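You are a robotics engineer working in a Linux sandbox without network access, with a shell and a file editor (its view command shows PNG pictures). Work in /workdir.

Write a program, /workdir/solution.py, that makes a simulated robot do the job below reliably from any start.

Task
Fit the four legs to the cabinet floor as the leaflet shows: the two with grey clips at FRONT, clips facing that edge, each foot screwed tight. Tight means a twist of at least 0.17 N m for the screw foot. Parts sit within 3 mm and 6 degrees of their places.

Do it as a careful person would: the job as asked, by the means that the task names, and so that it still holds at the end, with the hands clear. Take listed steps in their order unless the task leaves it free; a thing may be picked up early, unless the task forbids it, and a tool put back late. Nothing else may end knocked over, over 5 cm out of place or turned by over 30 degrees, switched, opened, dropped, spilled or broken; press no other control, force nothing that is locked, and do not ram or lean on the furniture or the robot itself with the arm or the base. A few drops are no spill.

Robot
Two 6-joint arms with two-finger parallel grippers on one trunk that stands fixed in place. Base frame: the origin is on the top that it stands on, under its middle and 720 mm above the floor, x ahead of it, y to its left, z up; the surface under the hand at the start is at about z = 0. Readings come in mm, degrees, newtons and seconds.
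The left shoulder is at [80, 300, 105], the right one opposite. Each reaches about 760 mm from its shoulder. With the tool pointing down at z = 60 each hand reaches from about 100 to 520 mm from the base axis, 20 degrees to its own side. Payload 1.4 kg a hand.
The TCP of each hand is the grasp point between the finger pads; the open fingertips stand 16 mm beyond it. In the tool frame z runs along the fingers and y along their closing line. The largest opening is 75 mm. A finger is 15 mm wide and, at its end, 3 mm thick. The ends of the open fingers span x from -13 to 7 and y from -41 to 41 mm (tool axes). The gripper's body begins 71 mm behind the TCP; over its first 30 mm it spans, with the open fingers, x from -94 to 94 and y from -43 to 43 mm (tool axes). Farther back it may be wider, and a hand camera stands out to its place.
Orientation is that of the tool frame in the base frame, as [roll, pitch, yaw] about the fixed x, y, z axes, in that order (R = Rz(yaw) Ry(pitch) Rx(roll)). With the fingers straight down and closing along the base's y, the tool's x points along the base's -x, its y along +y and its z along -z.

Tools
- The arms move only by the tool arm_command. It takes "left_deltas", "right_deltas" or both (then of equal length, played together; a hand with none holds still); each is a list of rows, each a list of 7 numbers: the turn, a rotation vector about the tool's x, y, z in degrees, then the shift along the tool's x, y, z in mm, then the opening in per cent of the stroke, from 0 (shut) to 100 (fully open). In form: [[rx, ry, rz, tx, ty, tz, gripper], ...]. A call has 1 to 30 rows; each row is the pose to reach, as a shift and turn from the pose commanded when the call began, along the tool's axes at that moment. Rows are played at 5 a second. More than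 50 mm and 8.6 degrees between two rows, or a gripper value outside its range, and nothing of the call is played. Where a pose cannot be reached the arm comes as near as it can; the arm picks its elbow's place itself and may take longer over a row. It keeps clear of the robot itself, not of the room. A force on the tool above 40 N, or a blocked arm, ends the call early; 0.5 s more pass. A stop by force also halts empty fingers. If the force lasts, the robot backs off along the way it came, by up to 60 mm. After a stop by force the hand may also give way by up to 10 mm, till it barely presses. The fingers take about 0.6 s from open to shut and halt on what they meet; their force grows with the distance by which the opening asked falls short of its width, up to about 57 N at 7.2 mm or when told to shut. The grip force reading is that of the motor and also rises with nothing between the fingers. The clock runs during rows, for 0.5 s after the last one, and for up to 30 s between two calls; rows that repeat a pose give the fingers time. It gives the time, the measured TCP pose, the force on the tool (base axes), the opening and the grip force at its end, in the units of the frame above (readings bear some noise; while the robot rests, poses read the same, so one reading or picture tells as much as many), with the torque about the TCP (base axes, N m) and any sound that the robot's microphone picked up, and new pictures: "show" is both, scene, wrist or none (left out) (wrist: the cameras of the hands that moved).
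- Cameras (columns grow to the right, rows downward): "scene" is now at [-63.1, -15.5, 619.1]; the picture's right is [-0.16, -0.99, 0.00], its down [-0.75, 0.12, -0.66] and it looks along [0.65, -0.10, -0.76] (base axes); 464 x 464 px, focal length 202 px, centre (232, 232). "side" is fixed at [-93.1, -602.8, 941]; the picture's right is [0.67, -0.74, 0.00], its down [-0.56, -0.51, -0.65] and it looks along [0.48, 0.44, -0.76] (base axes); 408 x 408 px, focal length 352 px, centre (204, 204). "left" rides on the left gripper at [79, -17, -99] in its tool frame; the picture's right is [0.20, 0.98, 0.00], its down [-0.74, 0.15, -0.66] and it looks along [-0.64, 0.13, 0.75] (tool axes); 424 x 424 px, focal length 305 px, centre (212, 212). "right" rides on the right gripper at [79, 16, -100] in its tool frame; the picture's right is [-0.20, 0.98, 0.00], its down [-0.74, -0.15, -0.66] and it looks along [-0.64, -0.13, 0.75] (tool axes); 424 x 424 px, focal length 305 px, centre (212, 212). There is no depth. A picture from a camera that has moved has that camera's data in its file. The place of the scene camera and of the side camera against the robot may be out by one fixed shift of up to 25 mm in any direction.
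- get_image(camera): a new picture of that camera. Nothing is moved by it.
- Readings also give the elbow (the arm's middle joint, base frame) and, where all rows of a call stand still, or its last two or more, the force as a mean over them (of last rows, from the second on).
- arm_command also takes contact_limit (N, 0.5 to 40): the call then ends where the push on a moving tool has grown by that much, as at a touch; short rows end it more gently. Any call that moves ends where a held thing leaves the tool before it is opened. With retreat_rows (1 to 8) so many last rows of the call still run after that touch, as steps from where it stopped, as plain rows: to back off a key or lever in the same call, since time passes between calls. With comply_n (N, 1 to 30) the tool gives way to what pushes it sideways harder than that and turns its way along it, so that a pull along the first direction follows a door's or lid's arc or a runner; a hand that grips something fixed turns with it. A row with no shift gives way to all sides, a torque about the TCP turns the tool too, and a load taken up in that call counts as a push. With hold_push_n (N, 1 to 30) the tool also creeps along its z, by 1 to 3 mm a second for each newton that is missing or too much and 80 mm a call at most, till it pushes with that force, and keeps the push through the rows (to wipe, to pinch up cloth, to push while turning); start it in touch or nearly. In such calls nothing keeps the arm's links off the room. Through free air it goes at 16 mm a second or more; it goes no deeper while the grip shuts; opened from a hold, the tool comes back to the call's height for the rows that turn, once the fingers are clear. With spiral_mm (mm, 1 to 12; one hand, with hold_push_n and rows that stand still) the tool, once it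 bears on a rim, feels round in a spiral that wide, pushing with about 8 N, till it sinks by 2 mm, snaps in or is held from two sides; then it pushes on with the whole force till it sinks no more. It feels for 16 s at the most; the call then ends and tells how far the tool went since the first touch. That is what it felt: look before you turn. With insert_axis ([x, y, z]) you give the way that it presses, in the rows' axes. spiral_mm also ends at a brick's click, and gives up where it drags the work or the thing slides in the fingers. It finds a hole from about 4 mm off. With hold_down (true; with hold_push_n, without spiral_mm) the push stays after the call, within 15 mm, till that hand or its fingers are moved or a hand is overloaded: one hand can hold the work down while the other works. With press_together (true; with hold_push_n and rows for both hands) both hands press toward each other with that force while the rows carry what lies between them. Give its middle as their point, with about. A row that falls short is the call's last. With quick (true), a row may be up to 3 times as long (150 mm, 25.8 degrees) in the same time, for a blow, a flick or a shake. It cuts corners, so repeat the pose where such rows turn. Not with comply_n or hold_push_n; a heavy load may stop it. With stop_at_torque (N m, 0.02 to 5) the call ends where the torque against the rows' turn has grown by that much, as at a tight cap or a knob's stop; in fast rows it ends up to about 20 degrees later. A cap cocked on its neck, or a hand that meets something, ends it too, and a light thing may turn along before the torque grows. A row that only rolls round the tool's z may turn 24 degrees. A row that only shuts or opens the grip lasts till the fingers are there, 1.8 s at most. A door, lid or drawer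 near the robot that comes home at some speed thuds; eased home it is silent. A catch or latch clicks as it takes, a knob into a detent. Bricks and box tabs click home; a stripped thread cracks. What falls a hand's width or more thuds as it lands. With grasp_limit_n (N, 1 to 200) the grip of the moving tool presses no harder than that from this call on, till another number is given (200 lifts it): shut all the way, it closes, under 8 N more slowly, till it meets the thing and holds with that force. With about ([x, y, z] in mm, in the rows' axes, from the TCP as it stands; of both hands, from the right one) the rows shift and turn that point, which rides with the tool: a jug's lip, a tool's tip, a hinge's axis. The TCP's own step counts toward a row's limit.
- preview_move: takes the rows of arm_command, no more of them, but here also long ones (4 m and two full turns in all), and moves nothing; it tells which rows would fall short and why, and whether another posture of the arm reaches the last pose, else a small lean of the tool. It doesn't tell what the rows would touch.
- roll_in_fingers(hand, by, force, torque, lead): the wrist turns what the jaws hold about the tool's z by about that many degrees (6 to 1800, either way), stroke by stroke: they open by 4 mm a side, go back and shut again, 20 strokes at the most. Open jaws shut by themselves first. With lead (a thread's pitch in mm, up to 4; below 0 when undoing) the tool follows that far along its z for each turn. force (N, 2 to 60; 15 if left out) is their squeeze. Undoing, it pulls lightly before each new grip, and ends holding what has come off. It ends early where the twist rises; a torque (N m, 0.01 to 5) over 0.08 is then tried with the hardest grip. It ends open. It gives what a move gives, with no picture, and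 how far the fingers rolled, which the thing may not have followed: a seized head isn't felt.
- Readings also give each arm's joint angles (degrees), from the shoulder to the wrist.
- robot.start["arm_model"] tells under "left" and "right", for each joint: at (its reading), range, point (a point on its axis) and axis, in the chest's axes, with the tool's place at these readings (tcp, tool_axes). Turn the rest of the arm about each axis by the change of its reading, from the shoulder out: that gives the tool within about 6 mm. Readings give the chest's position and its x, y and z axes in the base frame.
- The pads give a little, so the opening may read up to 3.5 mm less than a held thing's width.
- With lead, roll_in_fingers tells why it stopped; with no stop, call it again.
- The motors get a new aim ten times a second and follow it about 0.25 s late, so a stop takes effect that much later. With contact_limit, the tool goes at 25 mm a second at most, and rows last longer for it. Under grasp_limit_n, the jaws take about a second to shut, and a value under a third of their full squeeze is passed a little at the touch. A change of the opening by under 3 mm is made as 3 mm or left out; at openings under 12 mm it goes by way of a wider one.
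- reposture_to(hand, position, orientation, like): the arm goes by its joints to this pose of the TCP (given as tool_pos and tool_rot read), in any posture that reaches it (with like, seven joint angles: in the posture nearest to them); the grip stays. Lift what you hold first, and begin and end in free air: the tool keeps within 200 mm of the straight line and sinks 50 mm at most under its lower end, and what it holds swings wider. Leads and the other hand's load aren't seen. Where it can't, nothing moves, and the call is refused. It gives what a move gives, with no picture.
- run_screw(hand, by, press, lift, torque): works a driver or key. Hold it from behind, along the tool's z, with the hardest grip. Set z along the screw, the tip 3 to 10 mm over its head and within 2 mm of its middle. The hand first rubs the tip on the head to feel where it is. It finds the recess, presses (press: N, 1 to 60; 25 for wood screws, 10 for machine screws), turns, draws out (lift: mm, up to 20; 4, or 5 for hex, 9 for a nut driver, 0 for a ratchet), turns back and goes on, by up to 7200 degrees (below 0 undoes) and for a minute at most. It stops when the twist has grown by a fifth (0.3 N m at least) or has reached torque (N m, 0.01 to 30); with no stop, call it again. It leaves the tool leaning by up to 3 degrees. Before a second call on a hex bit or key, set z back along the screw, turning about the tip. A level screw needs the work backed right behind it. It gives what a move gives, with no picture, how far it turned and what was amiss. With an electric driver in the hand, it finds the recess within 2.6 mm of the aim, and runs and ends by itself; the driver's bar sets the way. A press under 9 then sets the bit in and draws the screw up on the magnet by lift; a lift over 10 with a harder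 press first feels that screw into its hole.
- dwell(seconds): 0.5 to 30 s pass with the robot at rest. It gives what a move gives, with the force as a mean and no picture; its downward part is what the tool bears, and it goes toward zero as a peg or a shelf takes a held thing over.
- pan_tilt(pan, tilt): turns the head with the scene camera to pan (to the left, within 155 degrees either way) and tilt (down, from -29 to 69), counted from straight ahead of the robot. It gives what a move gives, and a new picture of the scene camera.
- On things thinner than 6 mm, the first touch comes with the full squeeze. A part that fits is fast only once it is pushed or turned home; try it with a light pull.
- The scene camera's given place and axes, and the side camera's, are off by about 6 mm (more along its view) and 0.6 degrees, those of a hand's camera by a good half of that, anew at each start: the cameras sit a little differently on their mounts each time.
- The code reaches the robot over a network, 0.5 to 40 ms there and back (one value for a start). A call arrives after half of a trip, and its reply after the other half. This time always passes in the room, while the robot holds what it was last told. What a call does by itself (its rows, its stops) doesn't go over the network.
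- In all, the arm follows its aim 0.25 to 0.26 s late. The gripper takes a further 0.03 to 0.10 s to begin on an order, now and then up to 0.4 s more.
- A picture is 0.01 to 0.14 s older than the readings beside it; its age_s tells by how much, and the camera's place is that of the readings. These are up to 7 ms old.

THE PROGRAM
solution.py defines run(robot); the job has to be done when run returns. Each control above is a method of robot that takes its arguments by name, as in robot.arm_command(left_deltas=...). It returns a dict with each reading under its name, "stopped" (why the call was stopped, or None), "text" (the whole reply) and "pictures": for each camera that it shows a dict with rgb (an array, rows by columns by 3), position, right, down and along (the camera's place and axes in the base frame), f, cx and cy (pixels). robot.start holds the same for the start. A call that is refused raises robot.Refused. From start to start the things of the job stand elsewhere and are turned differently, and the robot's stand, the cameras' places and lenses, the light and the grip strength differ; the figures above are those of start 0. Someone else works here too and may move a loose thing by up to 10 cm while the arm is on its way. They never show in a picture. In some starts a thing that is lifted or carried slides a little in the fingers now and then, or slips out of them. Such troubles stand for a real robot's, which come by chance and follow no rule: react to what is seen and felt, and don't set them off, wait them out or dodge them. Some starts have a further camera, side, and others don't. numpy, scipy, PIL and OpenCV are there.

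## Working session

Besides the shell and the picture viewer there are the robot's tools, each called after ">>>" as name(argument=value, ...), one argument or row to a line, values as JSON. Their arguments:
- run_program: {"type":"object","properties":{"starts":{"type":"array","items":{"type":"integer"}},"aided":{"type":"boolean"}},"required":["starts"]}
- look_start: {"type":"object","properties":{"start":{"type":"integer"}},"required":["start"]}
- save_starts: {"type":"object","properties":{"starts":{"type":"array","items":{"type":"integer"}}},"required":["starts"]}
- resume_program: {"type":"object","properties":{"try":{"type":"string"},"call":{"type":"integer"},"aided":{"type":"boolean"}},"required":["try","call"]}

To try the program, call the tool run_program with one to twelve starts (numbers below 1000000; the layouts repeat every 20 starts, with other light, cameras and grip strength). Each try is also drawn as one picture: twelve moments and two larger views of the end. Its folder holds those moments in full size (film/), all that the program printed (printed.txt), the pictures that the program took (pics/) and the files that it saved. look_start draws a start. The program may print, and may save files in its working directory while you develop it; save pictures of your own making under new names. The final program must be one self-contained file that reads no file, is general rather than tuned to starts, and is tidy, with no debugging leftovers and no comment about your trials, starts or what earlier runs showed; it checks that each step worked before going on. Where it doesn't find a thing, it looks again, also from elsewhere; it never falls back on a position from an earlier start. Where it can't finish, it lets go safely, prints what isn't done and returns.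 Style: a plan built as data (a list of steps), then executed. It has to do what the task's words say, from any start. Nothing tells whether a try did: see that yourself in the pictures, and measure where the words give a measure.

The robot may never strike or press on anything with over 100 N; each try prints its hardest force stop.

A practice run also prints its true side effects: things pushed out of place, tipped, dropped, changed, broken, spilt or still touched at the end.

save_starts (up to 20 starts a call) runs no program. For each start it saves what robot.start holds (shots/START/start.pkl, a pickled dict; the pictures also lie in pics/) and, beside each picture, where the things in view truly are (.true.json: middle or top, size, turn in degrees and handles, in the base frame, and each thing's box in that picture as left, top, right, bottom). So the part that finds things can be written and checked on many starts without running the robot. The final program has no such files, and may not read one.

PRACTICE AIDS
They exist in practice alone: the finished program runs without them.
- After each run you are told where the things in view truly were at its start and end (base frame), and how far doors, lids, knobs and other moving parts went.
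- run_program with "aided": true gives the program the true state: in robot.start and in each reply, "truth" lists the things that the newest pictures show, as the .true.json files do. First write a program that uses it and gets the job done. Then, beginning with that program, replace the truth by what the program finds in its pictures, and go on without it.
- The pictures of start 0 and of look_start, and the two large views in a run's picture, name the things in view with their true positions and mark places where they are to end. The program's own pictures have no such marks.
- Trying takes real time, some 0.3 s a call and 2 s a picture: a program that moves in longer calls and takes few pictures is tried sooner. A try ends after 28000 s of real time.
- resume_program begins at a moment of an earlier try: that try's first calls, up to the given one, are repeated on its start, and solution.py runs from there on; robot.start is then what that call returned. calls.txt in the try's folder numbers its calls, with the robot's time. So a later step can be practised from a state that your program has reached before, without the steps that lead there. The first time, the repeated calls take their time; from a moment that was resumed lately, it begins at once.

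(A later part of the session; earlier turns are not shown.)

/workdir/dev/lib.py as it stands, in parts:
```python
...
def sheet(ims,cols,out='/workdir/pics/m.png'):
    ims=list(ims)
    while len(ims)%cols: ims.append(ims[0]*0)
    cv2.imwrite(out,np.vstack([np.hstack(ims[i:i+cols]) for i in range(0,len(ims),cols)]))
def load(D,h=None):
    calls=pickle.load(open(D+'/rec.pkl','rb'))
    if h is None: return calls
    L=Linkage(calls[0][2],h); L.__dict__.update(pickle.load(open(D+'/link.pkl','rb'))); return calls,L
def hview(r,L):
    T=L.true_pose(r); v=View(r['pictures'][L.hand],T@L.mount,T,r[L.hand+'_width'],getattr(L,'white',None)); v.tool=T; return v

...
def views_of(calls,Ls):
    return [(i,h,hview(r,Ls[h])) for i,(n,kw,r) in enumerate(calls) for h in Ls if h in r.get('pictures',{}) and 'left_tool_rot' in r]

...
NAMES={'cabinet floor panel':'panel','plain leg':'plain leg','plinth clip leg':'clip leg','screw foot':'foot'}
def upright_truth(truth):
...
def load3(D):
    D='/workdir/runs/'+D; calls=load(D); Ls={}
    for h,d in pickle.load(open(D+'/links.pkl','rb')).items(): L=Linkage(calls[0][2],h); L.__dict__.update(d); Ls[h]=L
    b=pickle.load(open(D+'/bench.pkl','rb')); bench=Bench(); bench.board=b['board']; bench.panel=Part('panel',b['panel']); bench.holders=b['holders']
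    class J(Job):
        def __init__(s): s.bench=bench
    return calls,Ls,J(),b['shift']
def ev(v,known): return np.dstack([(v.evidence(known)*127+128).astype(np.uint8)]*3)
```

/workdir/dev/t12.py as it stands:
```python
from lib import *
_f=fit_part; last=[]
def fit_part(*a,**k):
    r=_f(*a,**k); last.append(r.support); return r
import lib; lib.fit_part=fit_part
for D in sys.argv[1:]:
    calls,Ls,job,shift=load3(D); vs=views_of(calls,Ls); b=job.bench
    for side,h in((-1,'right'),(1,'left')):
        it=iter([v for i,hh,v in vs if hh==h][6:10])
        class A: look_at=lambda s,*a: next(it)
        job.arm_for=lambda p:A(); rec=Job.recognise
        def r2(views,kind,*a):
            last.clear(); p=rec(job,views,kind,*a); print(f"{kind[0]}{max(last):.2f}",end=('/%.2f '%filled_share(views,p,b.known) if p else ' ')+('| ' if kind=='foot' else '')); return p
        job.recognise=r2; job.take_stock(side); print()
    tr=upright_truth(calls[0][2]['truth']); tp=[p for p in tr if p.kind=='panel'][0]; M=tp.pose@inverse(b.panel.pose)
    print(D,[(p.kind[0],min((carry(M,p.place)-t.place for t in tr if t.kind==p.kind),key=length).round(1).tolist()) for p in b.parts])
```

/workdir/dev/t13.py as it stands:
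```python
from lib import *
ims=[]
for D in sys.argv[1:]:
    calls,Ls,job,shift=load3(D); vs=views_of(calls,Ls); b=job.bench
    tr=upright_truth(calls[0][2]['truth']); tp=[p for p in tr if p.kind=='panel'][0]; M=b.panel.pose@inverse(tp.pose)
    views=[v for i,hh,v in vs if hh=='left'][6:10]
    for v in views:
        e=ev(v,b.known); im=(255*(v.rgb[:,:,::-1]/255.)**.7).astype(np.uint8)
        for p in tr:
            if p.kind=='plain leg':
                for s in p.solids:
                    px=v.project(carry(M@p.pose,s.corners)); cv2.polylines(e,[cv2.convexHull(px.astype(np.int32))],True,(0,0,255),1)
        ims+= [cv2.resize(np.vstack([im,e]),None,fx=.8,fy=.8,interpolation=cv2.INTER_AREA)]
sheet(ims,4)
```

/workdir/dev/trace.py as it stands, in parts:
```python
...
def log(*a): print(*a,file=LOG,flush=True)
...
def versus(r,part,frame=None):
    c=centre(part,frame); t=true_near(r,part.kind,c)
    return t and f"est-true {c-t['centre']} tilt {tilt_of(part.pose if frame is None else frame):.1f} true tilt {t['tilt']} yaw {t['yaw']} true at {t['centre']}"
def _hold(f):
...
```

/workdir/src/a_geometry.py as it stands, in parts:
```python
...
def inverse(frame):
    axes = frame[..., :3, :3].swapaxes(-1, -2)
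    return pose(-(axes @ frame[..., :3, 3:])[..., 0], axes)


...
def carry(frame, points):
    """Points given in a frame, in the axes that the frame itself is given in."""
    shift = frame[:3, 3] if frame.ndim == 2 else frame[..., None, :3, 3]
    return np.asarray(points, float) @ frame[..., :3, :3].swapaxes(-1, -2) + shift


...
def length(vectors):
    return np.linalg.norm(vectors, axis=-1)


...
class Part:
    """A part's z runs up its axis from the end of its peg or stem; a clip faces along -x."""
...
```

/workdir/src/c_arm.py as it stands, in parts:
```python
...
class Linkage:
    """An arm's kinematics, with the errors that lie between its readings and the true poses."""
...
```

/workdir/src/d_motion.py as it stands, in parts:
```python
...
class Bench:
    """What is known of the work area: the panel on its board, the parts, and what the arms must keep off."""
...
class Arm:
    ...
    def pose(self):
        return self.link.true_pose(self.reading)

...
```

```bash
cd /workdir; for s in 2 3 4 6; do echo "== $s"; grep -E "^DROP|^FOUND|^CASE|MISHAP (pick|choose|insert|put)|< choose_grasp.*False|< resting" runs/016_start$s/log.txt | sed -E 's/ axis hd/ ax/; s/est-true/e/; s/cpu.*//; s/ +/ /g' | cut -c1-170; done
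```

```text
== 2
DROP clip leg at [287.2 25.6 133. ] tilt 1 ax -22 yaw 0.1 row 5 of 7
FOUND clip leg at [316.4 91.7 33.2] tilt 86 ax 50 yaw -40.6 e [ 0.8 -0.2 -1.1] tilt 86.0 true tilt 87 yaw 177.0 true at [311.0, 112.0, 34.0]
< choose_grasp clip leg left worth 9.4 at [-1.7 -9.6 70.1] lean 95 fits False 
MISHAP pick the clip leg slipped out of the left hand
FOUND clip leg at [316.8 90.3 33.8] tilt 86 ax 48 yaw -42.4 e [-0.7 0.4 -1.5] tilt 86.4 true tilt 87 yaw 175.0 true at [313.0, 110.0, 35.0]
< choose_grasp clip leg left worth 9.4 at [-1.7 -9.6 70.1] lean 95 fits False 
< resting_pose [283.2 139.7 30.7] tilt 90 
FOUND clip leg at [288.2 184.8 28.8] tilt 89 ax 80 yaw -10.1 e [-1.4 0.6 -1.9] tilt 89.3 true tilt 91 yaw 5.0 true at [284.0, 202.0, 31.0]
< choose_grasp clip leg left worth 19.3 at [ 0. -7. 80.4] lean 55 fits False 
< resting_pose [291. 184. 12.] tilt 0 
FOUND clip leg at [294.8 178.4 54.6] tilt 0 ax -99 yaw -169.7 e [-0.6 0.3 -2.4] tilt 0.3 true tilt 0 yaw 100.0 true at [299.0, 196.0, 57.0]
CASE fit the clip leg at the front left OK calls 21 96
DROP clip leg at [ 275.6 -272.7 159.7] tilt 1 ax 127 yaw 0.9 row 3 of 9
FOUND clip leg at [ 204.8 -283.1 39.3] tilt 89 ax -168 yaw 39.4 e [ 0.7 0.9 -1.4] tilt 88.7 true tilt 90 yaw -78.0 true at [203.0, -267.0, 36.0]
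< choose_grasp clip leg right worth 8.5 at [ 5.3 0.9 73.6] lean 105 fits False 
< resting_pose [ 333.3 -436.6 31. ] tilt 90 
FOUND clip leg at [ 296.6 -450.1 28.8] tilt 89 ax -160 yaw 101.0 e [0.7 0.6 0.1] tilt 89.5 true tilt 90 yaw -70.0 true at [295.0, -434.0, 24.0]
< choose_grasp clip leg right worth 38.0 at [ 1.1 -0. 71.4] lean 55 fits False 
< resting_pose [ 291. -452. 0.] tilt 0 
FOUND clip leg at [ 289.3 -453.4 46.3] tilt 1 ax 106 yaw -161.8 e [0.8 1.1 1.3] tilt 0.6 true tilt 0 yaw 109.0 true at [292.0, -436.0, 45.0]
CASE fit the clip leg at the front right OK calls 96 162
DROP plain leg at [ 386.9 -272.7 116.7] tilt 0 ax 86 yaw -3.9 row 1 of 5
FOUND plain leg at [ 386.2 -271.6 57.8] tilt 0 ax 152 yaw 179.2 e [0.2 1.4 0.8] tilt 0.4 true tilt 0 yaw -90.0 true at [385.0, -256.0, 57.0]
CASE fit the plain leg at the rear right OK calls 162 190
DROP plain leg at [407.2 17.4 138.4] tilt 0 ax -75 yaw -0.0 row 5 of 6
FOUND plain leg at [389.5 90.5 28.6] tilt 93 ax 101 yaw 11.2 e [ 0.5 0.5 -2.4] tilt 92.6 true tilt 93 yaw 90.0 true at [388.0, 107.0, 31.0]
MISHAP choose_grasp the plain leg lies where no hand can take it
FOUND plain leg at [388.4 90.2 29.5] tilt 92 ax 102 yaw 11.6 e [-0.6 0.2 -1.5] tilt 91.9 true tilt 93 yaw 90.0 true at [388.0, 107.0, 31.0]
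MISHAP choose_grasp the plain leg lies where no hand can take it
FOUND plain leg at [388.9 90.2 29.1] tilt 92 ax 101 yaw 11.5 e [-0.1 0.2 -1.9] tilt 91.8 true tilt 93 yaw 90.0 true at [388.0, 107.0, 31.0]
MISHAP choose_grasp the plain leg lies where no hand can take it
FOUND plain leg at [388.7 90.3 28.9] tilt 92 ax 101 yaw 11.3 e [-0.3 0.3 -2.1] tilt 92.1 true tilt 93 yaw 90.0 true at [388.0, 107.0, 31.0]
MISHAP choose_grasp the plain leg lies where no hand can take it
CASE fit the plain leg at the rear left FAILED calls 190 221
DROP foot at [354.5 63.3 156.4] tilt 0 ax -9 yaw -24.6 row 7 of 14
FOUND foot at [352.8 -17.5 35.5] tilt 38 ax 167 yaw 40.3 e [ 8.4 -1.5 -22.6] tilt 37.8 true tilt 174 yaw 128.0 true at [348.0, 0.0, 52.0]
MISHAP choose_grasp the foot lies where no hand can take it
FOUND foot at [348.9 -16.8 46.7] tilt 173 ax -8 yaw -90.3 e [-1. 0.4 2.3] tilt 172.7 true tilt 174 yaw 128.0 true at [348.0, 0.0, 52.0]
< choose_grasp foot left worth -3.6 at [-5.3 -1.9 1.5] lean 135 fits False 
< resting_pose [286. 212.1 31.8] tilt 80 
FOUND foot at [289.9 193.2 33.3] tilt 59 ax -79 yaw 19.5 e [-1.4 0.7 -1.6] tilt 59.4 true tilt 61 yaw 31.0 true at [289.0, 216.0, 31.0]
CASE set the foot on the front left leg OK calls 221 268
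FOUND foot at [ 477.5 -284.1 33.5] tilt 66 ax 11 yaw -9.9 e [ 3.6 0.6 -2.6] tilt 66.4 true tilt 50 yaw -78.0 true at [466.0, -269.0, 33.0]
< choose_grasp foot right worth 33.8 at [ 0.2 0. 33.5] lean 95 fits False 
< resting_pose [ 338.7 -461.3 7.4] tilt 58 
FOUND foot at [ 353.1 -444.3 24.2] tilt 60 ax 54 yaw 84.5 e [0.2 0.3 1.4] tilt 59.8 true tilt 60 yaw -26.0 true at [348.0, -433.0, 19.0]
CASE set the foot on the rear right leg OK calls 268 310
DROP foot at [ 273.8 -259.9 146.6] tilt 0 ax -174 yaw 31.8 row 7 of 12
FOUND foot at [ 269.2 -294.5 35.7] tilt 63 ax -92 yaw -30.5 e [0.4 1.4 0.2] tilt 62.7 true tilt 65 yaw -16.0 true at [268.0, -272.0, 32.0]
CASE set the foot on the front right leg OK calls 310 340
== 3
FOUND clip leg at [414.2 93.4 55.1] tilt 1 ax -175 yaw -178.8 e [ 73.9 -14.5 -1.8] tilt 0.7 true tilt 0 yaw -90.0 true at [345.0, 108.0, 57.0]
FOUND plain leg at [ 374.7 -271. 58.9] tilt 0 ax 70 yaw -142.9 e [-10.3 -14. 1.9] tilt 0.4 true tilt 0 yaw -90.0 true at [385.0, -257.0, 57.0]
FOUND plain leg at [338. 93.5 56.3] tilt 0 ax 63 yaw -110.7 e [-87. -14.5 -0.7] tilt 0.2 true tilt 0 yaw -90.0 true at [425.0, 108.0, 57.0]
< choose_grasp clip leg left worth 38.0 at [ 1.1 -0. 71.4] lean 55 fits False 
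< resting_pose [279. 187. 12.] tilt 0 
FOUND clip leg at [279.4 189.2 55.2] tilt 0 ax -109 yaw -171.3 e [-49.9 95.9 -1.8] tilt 0.4 true tilt 0 yaw -90.0 true at [345.0, 108.0, 57.0]
DROP clip leg at [245.3 146.3 104. ] tilt 16 ax -4 yaw 144.2 row 8 of 33
FOUND clip leg at [231.4 148. 54.9] tilt 0 ax -95 yaw 143.6 e [-98.8 51.2 -2.1] tilt 0.2 true tilt 0 yaw -90.0 true at [345.0, 108.0, 57.0]
FOUND clip leg at [239.7 -17.9 66.1] tilt 85 ax -89 yaw 143.9 e [ -94.7 -112.2 4.4] tilt 85.1 true tilt 0 yaw -90.0 true at [346.0, 108.0, 57.0]
< choose_grasp clip leg left worth 19.0 at [ 5.1 0.9 71.4] lean 85 fits False 
< resting_pose [286.8 142.7 43. ] tilt 90 
FOUND clip leg at [285.8 192.7 27.4] tilt 92 ax 102 yaw 159.2 e [-48.9 98.6 -34.3] tilt 92.1 true tilt 0 yaw -90.0 true at [346.0, 108.0, 57.0]
< choose_grasp clip leg left worth 18.9 at [ 9.3 -0. 77.1] lean 55 fits False 
MISHAP pick the clip leg is not where it was
CASE fit the clip leg at the front left FAILED calls 63 365
DROP clip leg at [ 252.6 -217.2 132.2] tilt 0 ax -135 yaw 0.3 row 4 of 6
FOUND clip leg at [ 262.2 -277.5 38. ] tilt 95 ax -74 yaw 7.1 e [ 3.1 1.3 -3.2] tilt 94.6 true tilt 95 yaw 155.0 true at [268.0, -265.0, 37.0]
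MISHAP choose_grasp the clip leg lies where no hand can take it
FOUND clip leg at [ 263. -276.2 36.9] tilt 95 ax -74 yaw 16.6 e [1.6 1.5 0.4] tilt 94.6 true tilt 95 yaw 155.0 true at [268.0, -265.0, 37.0]
MISHAP choose_grasp the clip leg lies where no hand can take it
FOUND clip leg at [ 263. -276.2 37.1] tilt 94 ax -74 yaw 16.6 e [1.5 1.5 0.6] tilt 94.3 true tilt 95 yaw 155.0 true at [268.0, -265.0, 37.0]
MISHAP choose_grasp the clip leg lies where no hand can take it
FOUND clip leg at [ 263. -276.1 36.8] tilt 94 ax -74 yaw 16.7 e [1.5 1.6 0.3] tilt 94.3 true tilt 95 yaw 155.0 true at [268.0, -265.0, 37.0]
MISHAP choose_grasp the clip leg lies where no hand can take it
CASE fit the clip leg at the front right FAILED calls 365 419
DROP plain leg at [ 380.8 -247.1 129.2] tilt 2 ax 29 yaw -128.8 row 4 of 11
FOUND plain leg at [ 381.9 -218.8 52.8] tilt 50 ax 91 yaw 80.9 e [1.9 0.2 0.8] tilt 50.4 true tilt 50 yaw -93.0 true at [391.0, -205.0, 52.0]
CASE fit the plain leg at the rear right OK calls 419 447
DROP plain leg at [358.6 61.9 133.8] tilt 1 ax -55 yaw -103.9 row 3 of 6
FOUND plain leg at [344.3 125.8 33.6] tilt 102 ax 97 yaw 94.8 e [ 57.3 -67.2 3.6] tilt 101.9 true tilt 93 yaw -168.0 true at [298.0, 207.0, 30.0]
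< choose_grasp plain leg left worth 2.0 at [10.1 0. 51.1] lean 95 fits False 
MISHAP pick the fingers missed the plain leg
CASE fit the plain leg at the rear left FAILED calls 447 700
DROP foot at [ 395.3 -192.5 199.5] tilt 0 ax 119 yaw 27.5 row 8 of 10
FOUND foot at [ 418.6 -401.9 20.7] tilt 42 ax 159 yaw -120.5 e [ 4.4 -6.7 -4. ] tilt 42.1 true tilt 60 yaw -92.0 true at [430.0, -383.0, 19.0]
< choose_grasp foot right worth 30.0 at [ 0. 4.1 44.8] lean 35 fits False 
< resting_pose [ 314.1 -440.6 7.4] tilt 58 
FOUND foot at [ 279. -440.2 26.3] tilt 58 ax -130 yaw -58.7 e [ 2.2 -0.2 3.2] tilt 57.7 true tilt 60 yaw -38.0 true at [292.0, -421.0, 19.0]
CASE set the foot on the rear right leg OK calls 700 751
== 4
FOUND clip leg at [408.4 110.1 56.2] tilt 0 ax 161 yaw -14.3 e [58.8 3.3 -0.8] tilt 0.4 true tilt 0 yaw -90.0 true at [345.0, 108.0, 57.0]
FOUND plain leg at [ 368.5 -253.4 57.5] tilt 0 ax 77 yaw 87.2 e [-16.5 3.6 0.5] tilt 0.3 true tilt 0 yaw -90.0 true at [385.0, -257.0, 57.0]
FOUND plain leg at [ 254.4 -252.5 58.1] tilt 3 ax 172 yaw -179.3 e [-130.6 4.5 1.1] tilt 3.0 true tilt 0 yaw -90.0 true at [385.0, -257.0, 57.0]
DROP clip leg at [321.1 97.9 123.7] tilt 1 ax -42 yaw -0.3 row 2 of 7
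FOUND clip leg at [322.5 97.5 63.5] tilt 0 ax -62 yaw -0.4 e [-0.2 -1.5 -1.4] tilt 0.1 true tilt 0 yaw -90.0 true at [335.0, 95.0, 65.0]
CASE fit the clip leg at the front left OK calls 61 90
DROP clip leg at [360.8 -19.5 133.9] tilt 4 ax -35 yaw -6.6 row 7 of 15
FOUND clip leg at [327.6 -80.5 47.4] tilt 92 ax -122 yaw 152.1 e [ 100.6 -100.5 -34.8] tilt 92.2 true tilt 0 yaw -90.0 true at [246.0, 15.0, 78.0]
< choose_grasp clip leg right worth 19.5 at [ 6.1 -3.5 80.4] lean 55 fits False 
< resting_pose [ 285. -431. 0.] tilt 0 
FOUND clip leg at [ 288.5 -428.1 46.9] tilt 1 ax 116 yaw 136.5 e [ 42.9 -178.3 -10. ] tilt 1.2 true tilt 0 yaw -90.0 true at [266.0, -257.0, 57.0]
CASE fit the clip leg at the front right OK calls 90 139
DROP plain leg at [ 381.9 -181.6 138.4] tilt 0 ax 153 yaw 89.3 row 5 of 6
FOUND plain leg at [ 385.5 -247.4 38.9] tilt 95 ax -89 yaw -117.5 e [ 1.5 -0.4 0.9] tilt 94.6 true tilt 95 yaw 90.0 true at [401.0, -251.0, 38.0]
< choose_grasp plain leg right worth 13.0 at [ 7. 0. 80.4] lean 55 fits False 
MISHAP pick the plain leg is not where it was
FOUND plain leg at [ 385.6 -247.2 39. ] tilt 94 ax -89 yaw -135.5 e [ 1.6 -0.2 1. ] tilt 94.4 true tilt 95 yaw 90.0 true at [401.0, -251.0, 38.0]
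< choose_grasp plain leg right worth 12.4 at [ 7. 0. 80.4] lean 55 fits False 
< resting_pose [ 285. -431. 0.] tilt 0 
FOUND plain leg at [ 288.2 -429.1 47.3] tilt 1 ax 110 yaw -77.3 e [ 1.2 -0.1 2.3] tilt 1.2 true tilt 0 yaw 14.0 true at [304.0, -433.0, 45.0]
CASE fit the plain leg at the rear right OK calls 139 191
DROP plain leg at [390.8 -78.8 228.5] tilt 6 ax -149 yaw -179.9 row 11 of 19
FOUND plain leg at [390.1 -26.8 57. ] tilt 68 ax 98 yaw -172.2 e [ 7.1 134.2 -21. ] tilt 68.4 true tilt 0 yaw 91.0 true at [400.0, -165.0, 78.0]
< choose_grasp plain leg left worth 38.0 at [ 0.2 -1.4 74.4] lean 45 fits False 
< resting_pose [225. 133. 12.] tilt 0 
FOUND plain leg at [227.6 131. 54.9] tilt 0 ax -155 yaw 66.4 e [ -5.4 292. -23.1] tilt 0.2 true tilt 0 yaw -89.0 true at [250.0, -165.0, 78.0]
CASE fit the plain leg at the rear left OK calls 191 258
DROP foot at [413.3 137. 118.4] tilt 1 ax -90 yaw -2.7 row 3 of 11
FOUND foot at [414.8 148.8 40.3] tilt 1 ax 175 yaw 154.9 e [ 0.9 -1.3 -0.4] tilt 0.9 true tilt 0 yaw -93.0 true at [431.0, 146.0, 33.0]
CASE set the foot on the rear left leg OK calls 258 286
DROP foot at [328.5 123.7 178.7] tilt 0 ax -164 yaw -25.2 row 10 of 16
FOUND foot at [335.1 93.4 36.3] tilt 52 ax -92 yaw -159.9 e [ 0.4 -0.6 -0.4] tilt 52.2 true tilt 53 yaw -161.0 true at [352.0, 96.0, 32.0]
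< choose_grasp foot left worth 27.7 at [-2.4 -4.2 33.1] lean 95 fits False 
< resting_pose [260.7 183.7 19.4] tilt 58 
FOUND foot at [280.4 204.3 33.7] tilt 58 ax 53 yaw -27.9 e [-0.5 -0.9 -1.5] tilt 57.7 true tilt 60 yaw -10.0 true at [294.0, 196.0, 31.0]
CASE set the foot on the front left leg OK calls 286 333
DROP foot at [ 398. -213.3 169.2] tilt 1 ax 161 yaw 20.6 row 6 of 10
FOUND foot at [ 466.7 -207.1 16.2] tilt 128 ax -3 yaw -8.9 e [-11.4 0.2 -0. ] tilt 127.8 true tilt 180 yaw -96.0 true at [489.0, -211.0, 21.0]
< choose_grasp foot right worth -8.5 at [ 4.1 -0. 0.7] lean 145 fits False 
MISHAP pick the fingers missed the foot
FOUND foot at [ 479.8 -209.2 4. ] tilt 3 ax -172 yaw -41.2 e [ 2.2 -0.1 -24.7] tilt 2.8 true tilt 180 yaw -117.0 true at [495.0, -213.0, 21.0]
MISHAP choose_grasp the foot lies where no hand can take it
FOUND foot at [ 478.9 -209.7 4.4] tilt 2 ax 159 yaw -49.9 e [ 1.1 -0.8 -24.3] tilt 2.1 true tilt 180 yaw -117.0 true at [495.0, -213.0, 21.0]
FOUND foot at [ 408.6 -281.1 37.1] tilt 58 ax -75 yaw 19.2 e [0.9 0.3 2. ] tilt 58.4 true tilt 61 yaw -2.0 true at [423.0, -279.0, 31.0]
CASE set the foot on the rear right leg OK calls 333 402
DROP foot at [ 242.9 -189.6 168.7] tilt 0 ax 28 yaw 58.1 row 11 of 13
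FOUND foot at [402.2 7.5 71.8] tilt 60 ax 0 yaw 98.4 e [ 13.5 -11.5 -68. ] tilt 59.8 true tilt 0 yaw -28.0 true at [399.0, 15.0, 136.0]
MISHAP choose_grasp the foot lies where no hand can take it
CASE set the foot on the front right leg FAILED calls 402 704
== 6
DROP clip leg at [344.8 108.2 122.8] tilt 1 ax -18 yaw -0.6 row 2 of 7
FOUND clip leg at [345.8 107.2 64. ] tilt 0 ax -89 yaw -1.1 e [ 0.1 -0.7 -1. ] tilt 0.2 true tilt 0 yaw -91.0 true at [334.0, 92.0, 65.0]
CASE fit the clip leg at the front left OK calls 21 49
DROP clip leg at [ 275.5 -229.5 123.8] tilt 1 ax 104 yaw 1.2 row 2 of 6
FOUND clip leg at [ 286.2 -269.3 50.1] tilt 53 ax -73 yaw 9.5 e [-0.4 -0.1 -0.1] tilt 52.9 true tilt 54 yaw -92.0 true at [275.0, -286.0, 51.0]
< choose_grasp clip leg right worth 21.8 at [-1.2 6.9 80.4] lean 55 fits False 
< resting_pose [ 297. -419. 0.] tilt 0 
FOUND clip leg at [ 299.8 -411.1 46.6] tilt 1 ax 107 yaw 98.4 e [-0.5 -0.7 1.6] tilt 0.9 true tilt 0 yaw 9.0 true at [294.0, -431.0, 45.0]
CASE fit the clip leg at the front right OK calls 49 95
DROP plain leg at [ 399.9 -210.8 127.7] tilt 0 ax 22 yaw -1.8 row 3 of 6
FOUND plain leg at [ 400.7 -211.1 64.9] tilt 1 ax 141 yaw -179.3 e [ 0.7 -0.1 -0.1] tilt 0.5 true tilt 0 yaw -89.0 true at [393.0, -227.0, 65.0]
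CASE fit the plain leg at the rear right OK calls 95 122
DROP plain leg at [414.2 50.4 138.6] tilt 0 ax -46 yaw 0.1 row 5 of 6
FOUND plain leg at [399.7 120.8 31.8] tilt 93 ax 107 yaw 18.5 e [-0.3 -1.2 -0.2] tilt 93.4 true tilt 96 yaw 174.0 true at [393.0, 106.0, 32.0]
< choose_grasp plain leg left worth 1.2 at [ 4.9 -8.5 75.9] lean 85 fits False 
< resting_pose [304.8 172.7 30.7] tilt 90 
FOUND plain leg at [293.7 215.8 28.7] tilt 91 ax 99 yaw 8.2 e [-0.3 -1.2 -1.3] tilt 90.9 true tilt 93 yaw -174.0 true at [287.0, 201.0, 30.0]
< choose_grasp plain leg left worth 23.2 at [-7.2 -6. 54.1] lean 55 fits False 
< resting_pose [249. 145. 12.] tilt 0 
FOUND plain leg at [248.6 142.9 55.5] tilt 0 ax -144 yaw -141.2 e [-0.4 -1.1 -1.5] tilt 0.0 true tilt 0 yaw 40.0 true at [242.0, 128.0, 57.0]
CASE fit the plain leg at the rear left OK calls 122 207
DROP foot at [431.3 93.4 160. ] tilt 0 ax -161 yaw -12.0 row 6 of 11
FOUND foot at [434.1 106.5 36.2] tilt 50 ax 97 yaw -15.2 e [ 0.8 -1.4 -0.7] tilt 50.4 true tilt 52 yaw -117.0 true at [427.0, 86.0, 32.0]
CASE set the foot on the rear left leg OK calls 207 236
DROP foot at [309.5 69.9 188.2] tilt 0 ax 79 yaw -39.2 row 11 of 15
FOUND foot at [296.6 178.1 24.7] tilt 178 ax -178 yaw 112.9 e [-1.2 -0.9 -0.6] tilt 178.0 true tilt 180 yaw 37.0 true at [291.0, 163.0, 33.0]
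< choose_grasp foot left worth -7.0 at [5.6 1. 1.5] lean 135 fits False 
< resting_pose [292. 245.1 31.8] tilt 80 
FOUND foot at [297.5 223.3 34.5] tilt 60 ax -77 yaw -120.5 e [-1.9 -1.2 -0.4] tilt 59.7 true tilt 61 yaw 176.0 true at [291.0, 215.0, 31.0]
CASE set the foot on the front left leg OK calls 236 284
DROP foot at [ 415.9 -182.8 188.8] tilt 0 ax 146 yaw 23.9 row 8 of 11
FOUND foot at [ 487.2 -283.4 25.2] tilt 59 ax -56 yaw -132.4 e [-0.5 -0.9 2.3] tilt 59.3 true tilt 61 yaw 178.0 true at [477.0, -293.0, 19.0]
< choose_grasp foot right worth 18.2 at [ 0.3 0.4 37.4] lean 75 fits False 
< resting_pose [ 315.8 -403.2 7.4] tilt 58 
FOUND foot at [ 300.8 -421.7 24.4] tilt 57 ax -137 yaw 121.7 e [ 0.5 -0.3 1.2] tilt 57.3 true tilt 60 yaw 86.0 true at [298.0, -433.0, 19.0]
CASE set the foot on the rear right leg OK calls 284 333
DROP foot at [ 274. -195.6 161.7] tilt 0 ax 81 yaw 43.0 row 9 of 12
FOUND foot at [ 386.6 -228.9 38.9] tilt 57 ax -65 yaw 40.5 e [-1. -1. 0.7] tilt 57.1 true tilt 59 yaw 36.0 true at [378.0, -238.0, 34.0]
CASE set the foot on the front right leg OK calls 333 366
```

```bash
cd /workdir && for s in 3 4; do sed -n '1,/find the FRONT/p' runs/016_start$s/log.txt | grep -E "=====|< recognise|find_spots|calibrate|MISHAP" | grep -v "None" | sed -E 's/ +/ /g' | cut -c1-200 | head -24; done; cd dev; python3 t12.py 016_start3 016_start4; python3 t13.py 016_start3 016_start4
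```

```text
===== find the panel
===== measure the right arm
> calibrate
< calibrate [0.4 0.7 0.3 0.6 0.6] cpu 1.0
===== find the parts on the right
< find_spots 10 [[264.0, -268.0, 91.0], [243.0, -345.0, 37.0], [376.0, -268.0, 28.0], [390.0, -345.0, 46.0], [271.0, -261.0, 10.0], [439.0, -352.0, 10.0], [229.0, -310.0, 10.0], [257.0, -380.0, 10.0],
< recognise clip leg 3 clip leg at [ 259.9 -269.5 57.7] tilt 0 axis hd 165 yaw 0.6 cpu 1.2
< recognise plain leg 3 plain leg at [ 259.8 -269.4 57.7] tilt 0 axis hd -45 yaw 0.0 cpu 0.8
< recognise foot 3 foot at [ 250.2 -343.2 41.4] tilt 0 axis hd 178 yaw -0.0 cpu 1.1
< recognise plain leg 3 plain leg at [ 375.8 -270.1 58.3] tilt 0 axis hd 89 yaw -0.0 cpu 0.9
< recognise foot 3 foot at [ 390.9 -344. 41.4] tilt 0 axis hd 93 yaw -0.0 cpu 1.1
===== measure the left arm
> calibrate
< calibrate [0.4 0.9 0.5 0.7 0.8] cpu 0.9
===== find the parts on the left
< find_spots 10 [[334.0, 97.0, 73.0], [418.0, 90.0, 37.0], [509.0, 55.0, 19.0], [453.0, 69.0, 37.0], [390.0, 104.0, 91.0], [362.0, 76.0, 28.0], [404.0, 174.0, 37.0], [551.0, 34.0, 10.0], [376.0, 244.0
< recognise clip leg 3 clip leg at [337.6 93.9 55.2] tilt 0 axis hd -65 yaw -0.5 cpu 1.6
< recognise plain leg 3 plain leg at [337.8 93.7 55.2] tilt 0 axis hd 170 yaw 0.0 cpu 1.1
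< recognise plain leg 3 plain leg at [413.9 93.4 55. ] tilt 0 axis hd 82 yaw 0.0 cpu 1.0
< recognise foot 3 foot at [407.1 172.7 39.5] tilt 0 axis hd -27 yaw -0.0 cpu 1.3
< recognise foot 3 foot at [375.6 241.9 40.2] tilt 0 axis hd 98 yaw 0.0 cpu 1.1
===== count the parts
< find_spots 3 [[412.0, 86.0, 46.0]] cpu 0.2
< find_spots 3 [[335.0, 93.0, 55.0], [412.0, 93.0, 64.0], [440.0, 79.0, 10.0]] cpu 0.1
===== find the panel
===== measure the right arm
> calibrate
< calibrate [0.3 0.8 0.6 0.2 0.5] cpu 1.0
===== find the parts on the right
< find_spots 10 [[251.0, -257.0, 73.0], [370.0, -250.0, 64.0], [244.0, -320.0, 28.0], [384.0, -327.0, 46.0], [272.0, -236.0, 19.0], [426.0, -327.0, 19.0], [265.0, -173.0, 10.0], [223.0, -285.0, 10.0]]
< recognise clip leg 3 clip leg at [ 252.9 -251.6 57.2] tilt 0 axis hd -111 yaw 0.8 cpu 1.4
< recognise plain leg 3 plain leg at [ 252.8 -251.5 57.2] tilt 0 axis hd -134 yaw 0.0 cpu 1.0
< recognise clip leg 3 clip leg at [ 368.9 -251.6 57.3] tilt 0 axis hd 126 yaw -170.6 cpu 1.4
< recognise plain leg 3 plain leg at [ 368.9 -251.7 57.3] tilt 0 axis hd 44 yaw -0.0 cpu 1.0
< recognise foot 3 foot at [ 243.1 -325.3 41.2] tilt 0 axis hd 62 yaw -0.0 cpu 1.3
< recognise foot 3 foot at [ 384.1 -325.5 41.4] tilt 0 axis hd 87 yaw -0.0 cpu 1.2
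===== measure the left arm
> calibrate
< calibrate [0.4 1.1 0.5 0.4 0.7] cpu 0.7
===== find the parts on the left
< find_spots 10 [[328.0, 115.0, 64.0], [412.0, 108.0, 37.0], [391.0, 269.0, 19.0], [384.0, 122.0, 91.0], [356.0, 255.0, 55.0], [447.0, 87.0, 28.0], [356.0, 94.0, 19.0], [405.0, 192.0, 37.0], [538.0, 5
< recognise clip leg 3 clip leg at [332.4 110.6 55.6] tilt 0 axis hd -68 yaw -0.7 cpu 1.0
< recognise plain leg 3 plain leg at [332.8 110.3 55.5] tilt 0 axis hd 160 yaw -0.0 cpu 0.7
< recognise clip leg 3 clip leg at [408. 110.8 56. ] tilt 0 axis hd 64 yaw 3.1 cpu 1.1
< recognise plain leg 3 plain leg at [408. 110.9 56.1] tilt 0 axis hd -89 yaw 0.0 cpu 1.0
< recognise foot 3 foot at [371.9 258.9 40.1] tilt 0 axis hd -61 yaw -0.0 cpu 1.3
< recognise foot 3 foot at [402.2 189.6 40.8] tilt 0 axis hd -53 yaw 0.0 cpu 1.0
===== count the partsbash:  4011 Killed                     python3 t12.py 016_start3 016_start4
bash:  4015 Killed                     python3 t13.py 016_start3 016_start4
```

View /workdir/pics/m.png

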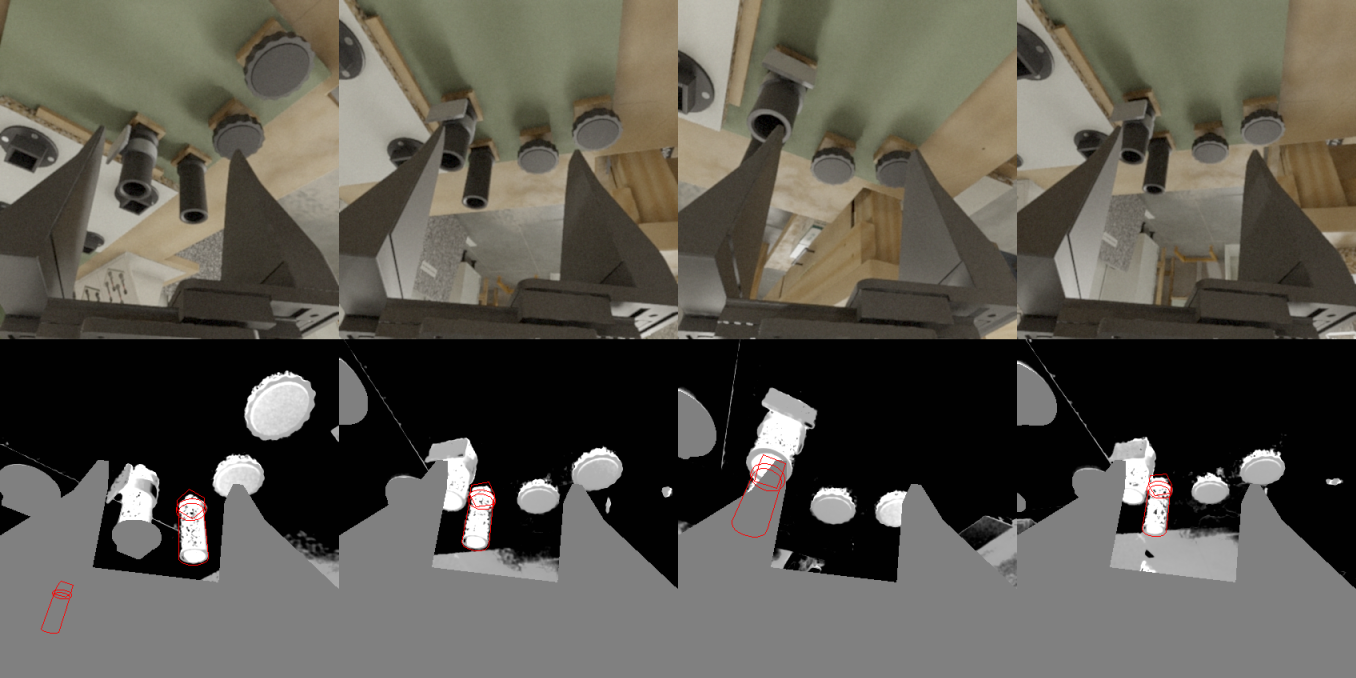

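```bash
cd /workdir/dev && ls -la ../runs/016_start3/rec.pkl && sed -i 's/vs=views_of(calls,Ls)/vs=views_of(calls[:30],Ls)/' t12.py && cat > t13.py <<'E'
from lib import *
ims=[]
for D,hand in (('016_start3','left'),('016_start4','right')):
    calls,Ls,job,shift=load3(D); vs=views_of(calls[:30],Ls); b=job.bench
    views=[v for i,hh,v in vs if hh==hand][6:10]
    for v in views:
        e=ev(v,b.known); im=(255*(v.rgb[:,:,::-1]/255.)**.7).astype(np.uint8)
        ims+= [np.vstack([im[40:290],e[40:290]])]
sheet(ims,4)
E
python3 t13.py
```

```text
-rw-r--r-- 1 agent agent 303311757 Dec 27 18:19 ../runs/016_start3/rec.pkl
```

View /workdir/pics/m.png

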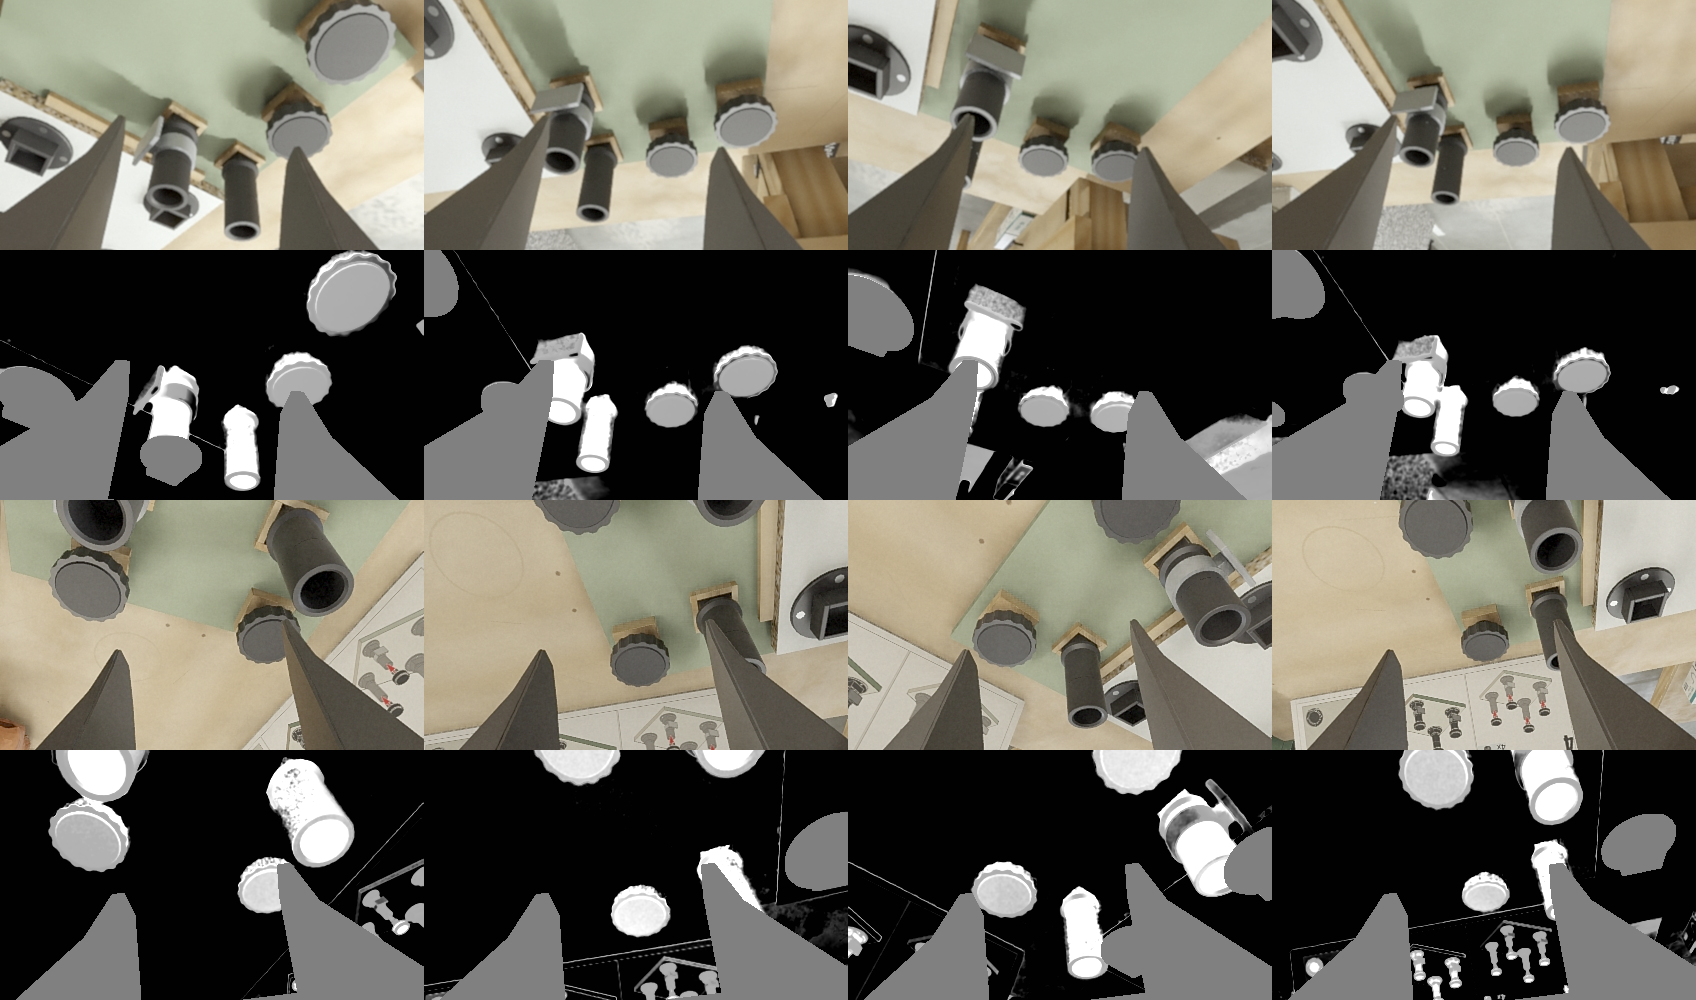

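```bash
cd /workdir/dev && python3 - <<'E'
import pickle
c=pickle.load(open('/workdir/runs/016_start2/rec.pkl','rb'))
for t in c[0][2]['truth'][:2]: print(t)
for i in (34,35,36): print(i,c[i][2].get('pictures',{}).keys(),[ (t['name'],t['centre'],t.get('tilt')) for t in c[i][2].get('truth',[])][:3])
E
grep -n -A22 "^DROP foot at \[ 242.9" ../runs/016_start4/log.txt | cut -c1-170; sed -n '/^DROP foot at \[ 242.9/,$p' ../runs/016_start4/log.txt | grep "find_spots" | cut -c1-120 | head -32
```

```text
{'name': 'plinth clip leg', 'centre': [345.0, 108.0, 57.0], 'size': [40.0, 47.0, 90.0], 'yaw': -90.0, 'tilt': 0, 'foot_top_z': [12.0, 102.0]}
{'name': 'plinth clip leg', 'centre': [265.0, -257.0, 57.0], 'size': [40.0, 47.0, 90.0], 'yaw': -90.0, 'tilt': 0, 'foot_top_z': [12.0, 102.0]}
34 dict_keys(['left']) [('plinth clip leg', [311.0, 112.0, 34.0], 87), ('plinth clip leg', [265.0, -257.0, 57.0], 0), ('plain leg', [425.0, 108.0, 57.0], 0)]
35 dict_keys(['left']) [('plinth clip leg', [311.0, 112.0, 34.0], 87), ('plinth clip leg', [265.0, -257.0, 57.0], 0), ('plain leg', [425.0, 108.0, 57.0], 0)]
36 dict_keys(['left']) [('plinth clip leg', [311.0, 112.0, 34.0], 87), ('plinth clip leg', [265.0, -257.0, 57.0], 0), ('plain leg', [425.0, 108.0, 57.0], 0)]
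1267:DROP foot at [ 242.9 -189.6  168.7] tilt 0 axis hd 28 yaw 58.1 row 11 of 13
1268-  409 r t1082 rows 1 at [ 241.4 -190.2  173.6] hd 28 err 0.1 1.0 F [-0.4, 0.3, 0.6] Mz 0.0 w 56.3   
1269-  410 r t1083 rows 2 at [ 241.4 -190.2  173.6] hd 28 err 0.1 1.0 F [0.2, -1.0, 0.2] Mz 0.04 w 56.3   
1270-  411 r t1084 rows 1 at [ 241.4 -190.2  173.6] hd 28 err 0.1 1.0 F [-0.1, 1.0, 0.0] Mz 0.0 w 0.0   
1271-MISHAP fit the foot slipped out of the right hand
1272-  412 r t1085 rows 1 at [ 241.5 -190.3  173.6] hd 28 err 0.1 1.1 F [-0.3, 0.5, 0.4] Mz -0.03 w 74.8   
1273-> fit foot front right
1274-> search foot
1275-  413 r t1087 rows 4 at [ 187.9 -224.8  159. ] hd 34 err 0.1 1.0 F [-0.2, -0.1, -0.2] Mz -0.03 w 74.8   
1276-  414 r t1088 rows 2 at [ 177.5 -222.1  156.2] hd 29 err 0.5 1.3 F [0.3, -0.6, -0.3] Mz 0.02 w 74.8   
1277-  415 r t1090 rows 6 at [ 202.8 -241.   158.7] hd 53 err 0.4 0.5 F [0.2, 0.4, -0.9] Mz -0.01 w 74.8   
1278-< find_spots 3 [[152.0, -225.0, 28.0], [138.0, -246.0, 91.0]] cpu 0.1
1279-  416 r t1093 rows 13 at [ 256.8 -202.9  155.3] hd -7 err 0.1 0.2 F [0.0, 0.4, -0.4] Mz 0.02 w 74.8   
1280-  417 r t1096 rows 7 at [ 252.7 -227.7  152.3] hd 18 err 0.5 1.0 F [-0.2, 0.6, 0.8] Mz 0.01 w 74.8   
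1281-  418 r t1098 rows 9 at [ 277.8 -253.6  155.7] hd 58 err 0.6 1.4 F [-1.2, 0.4, -1.8] Mz -0.01 w 74.8   
1282-< find_spots 3 [] cpu 0.2
1283-  419 r t1102 rows 15 at [245.5 -52.8 148.9] hd -14 err 0.5 0.6 F [0.1, 0.4, -0.8] Mz 0.0 w 74.8   
1284-  420 r t1106 rows 12 at [ 262.6 -107.7  151.5] hd 41 err 0.4 0.9 F [-0.3, 0.1, 0.6] Mz 0.0 w 74.8   
1285-  421 r t1109 rows 13 at [ 312.7 -136.1  150.5] hd 96 err 0.2 1.4 F [1.1, 0.3, 0.1] Mz -0.01 w 74.8   
1286-< find_spots 3 [] cpu 0.1
1287-  422 r t1113 rows 15 at [ 205.7 -112.9  175.7] hd 15 err 0.2 1.3 F [0.8, 0.1, -0.5] Mz 0.02 w 74.8   
1288-  423 r t1117 rows 15 at [172.6 -78.2 164.6] hd -68 err 0.3 0.7 F [0.0, 0.7, 0.1] Mz 0.06 w 74.8   
1289-  424 r t1121 rows 18 at [193.  -70.2 280. ] hd -8 err 0.2 1.4 F [0.0, 0.6, 0.5] Mz -0.01 w 74.8   
< find_spots 3 [[152.0, -225.0, 28.0], [138.0, -246.0, 91.0]] cpu 0.1
< find_spots 3 [] cpu 0.2
< find_spots 3 [] cpu 0.1
< find_spots 3 [[21.0, -15.0, 55.0], [-7.0, 27.0, 37.0], [-28.0, 62.0, 19.0]] cpu 0.1
< find_spots 3 [] cpu 0.1
< find_spots 3 [] cpu 0.2
< find_spots 3 [[399.0, 6.0, 91.0], [448.0, 34.0, 28.0]] cpu 0.2
< find_spots 3 [[315.0, 286.0, 91.0]] cpu 0.1
< find_spots 3 [[217.0, 384.0, 82.0], [245.0, 419.0, 28.0], [420.0, 531.0, 91.0]] cpu 0.2
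< find_spots 3 [[504.0, 622.0, 91.0], [476.0, 580.0, 73.0], [525.0, 664.0, 73.0]] cpu 0.2
< find_spots 3 [[511.0, 622.0, 91.0], [497.0, 678.0, 91.0], [525.0, 706.0, 55.0]] cpu 0.1
< find_spots 3 [[399.0, 34.0, 91.0], [721.0, 6.0, 64.0], [686.0, 27.0, 82.0]] cpu 0.2
< find_spots 3 [[532.0, -281.0, 64.0]] cpu 0.2
< find_spots 3 [[616.0, -211.0, 91.0], [518.0, -407.0, 82.0], [651.0, -190.0, 73.0]] cpu 0.2
< find_spots 3 [[518.0, -547.0, 91.0], [483.0, -540.0, 46.0]] cpu 0.2
< find_spots 3 [] cpu 0.2
< find_spots 3 [[490.0, -547.0, 37.0]] cpu 0.2
< find_spots 3 [] cpu 0.2
< find_spots 3 [[511.0, -407.0, 64.0], [525.0, -547.0, 91.0], [490.0, -547.0, 37.0]] cpu 0.2
< find_spots 3 [[152.0, -225.0, 28.0]] cpu 0.2
< find_spots 3 [] cpu 0.2
< find_spots 3 [] cpu 0.2
< find_spots 3 [[21.0, -15.0, 55.0], [35.0, -50.0, 82.0], [-7.0, 27.0, 37.0]] cpu 0.2
< find_spots 3 [] cpu 0.2
< find_spots 3 [] cpu 0.2
< find_spots 3 [[406.0, 6.0, 82.0], [448.0, 34.0, 37.0]] cpu 0.2
< find_spots 3 [[385.0, 272.0, 91.0]] cpu 0.2
< find_spots 3 [[322.0, 419.0, 19.0], [301.0, 384.0, 73.0], [399.0, 412.0, 91.0]] cpu 0.2
< find_spots 3 [[252.0, 433.0, 10.0], [455.0, 552.0, 73.0], [385.0, 566.0, 82.0]] cpu 0.2
< find_spots 3 [[357.0, 643.0, 37.0], [210.0, 433.0, 10.0], [336.0, 608.0, 55.0]] cpu 0.2
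< find_spots 3 [[434.0, 755.0, 91.0], [462.0, 783.0, 73.0], [546.0, 825.0, 10.0]] cpu 0.2
< find_spots 3 [[476.0, 573.0, 64.0], [539.0, 608.0, 91.0], [497.0, 608.0, 55.0]] cpu 0.2
```

```bash
cd /workdir/dev && cat > cases.py <<'E'
"""Extracts the surveys and the searches of runs as small offline cases."""
from lib import *
import re,os
os.makedirs('/workdir/cases',exist_ok=True)
def slim(r,h): return {**{k:v for k,v in r.items() if k.startswith(h)},'pictures':{h:r['pictures'][h]}}
for D in sys.argv[1:]:
    calls,Ls,job,shift=load3(D); b=job.bench
    tp=[p for p in upright_truth(calls[0][2]['truth']) if p.kind=='panel'][0]; M=b.panel.pose@inverse(tp.pose)
    pics=[(i,h) for i,(n,kw,r) in enumerate(calls) for h in Ls if i and h in r.get('pictures',{}) and 'left_tool_rot' in r]
    base=dict(links={h:L.__dict__ for h,L in Ls.items()},board=b.board,panel=b.panel.pose,holders=b.holders,M=M)
    last=0; state=None; seen=[]; out=[]
    for line in open(f'/workdir/runs/{D}/log.txt'):
        m=re.match(r'  (\d+) [lr] t',line)
        if m: last=int(m[1])
        if line.startswith('> search'): state=line[9:].strip()
        if line.startswith('> take_stock'): state='stock'
        if line.startswith('< find_spots'): use=[(i,h) for i,h in pics if i<=last][-(4 if state=='stock' else 3):]; first=True
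        if (line.startswith('< find_spots') and state=='stock') or (line.startswith('> recognise') and state!='stock' and first):
            first=False; truth={(t['name'],*np.round(np.array(t['centre'])/6)):t for i,h in use for t in calls[i][2]['truth'] if t['name'] in NAMES}
            out.append(dict(base,kind=state,call=last,readings=[(h,slim(calls[i][2],h)) for i,h in use],truth=list(truth.values())))
    for c in out: pickle.dump(c,open(f"/workdir/cases/{D}_{c['call']:03d}_{c['kind'].split()[0]}.pkl",'wb'))
    print(D,len(out))
E
cat >> lib.py <<'E'

HOMES=[(345,108),(265,-257),(425,108),(385,-257),(420,186),(389,255),(400,-330),(260,-330)]
def load_case(path):
    """-> job, views, case, true parts that are not at home or seated"""
    c=pickle.load(open(path,'rb')); Ls={}
    for h,d in c['links'].items(): L=Linkage.__new__(Linkage); L.__dict__.update(d); Ls[h]=L
    b=Bench(); b.board=c['board']; b.panel=Part('panel',c['panel']); b.holders=list(c['holders'])
    class J(Job):
        def __init__(s): s.bench=b
    M=c['M']; loose=[]; uniq=[]
    for t in c['truth']:
        if not any(u['name']==t['name'] and length(np.subtract(u['centre'],t['centre']))<15 for u in uniq): uniq.append(t)
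    for t in uniq:
        if NAMES[t['name']]=='panel': continue
        p=np.array(t['centre']); home=min(length(p[:2]-h) for h in HOMES)<4 and p[2]<60
        if t['tilt']<3 and (home or p[2]>74) and c['kind']!='stock': q=upright_truth([t])[0]; q.pose=M@q.pose; b.parts.append(q)
        else: loose.append(dict(t,kind=NAMES[t['name']],at=carry(M,p)))
    if c['kind']=='stock': b.holders=[]
    return J(),[hview(r,Ls[h]) for h,r in c['readings']],c,loose,Ls
def centre_of(part): return carry(part.pose,{'foot':(0,0,21.3),'plain leg':(0,0,45),'clip leg':(-4.7,0,45)}[part.kind])
E
for r in 013_start0 014_start1 014_start5 014_start9 015_start5 016_start2 016_start3 016_start4 016_start6; do python3 cases.py $r; done; ls ../cases | wc -l; du -sh ../cases ../runs; df -h /workdir | tail -1
```

```text
013_start0 3
014_start1 2
014_start5 3
014_start9 4
015_start5 2
016_start2 21
016_start3 55
016_start4 36
016_start6 18
144
233M	../cases
2.1G	../runs
/dev/vda        252G  3.9G   78G   5% /
```

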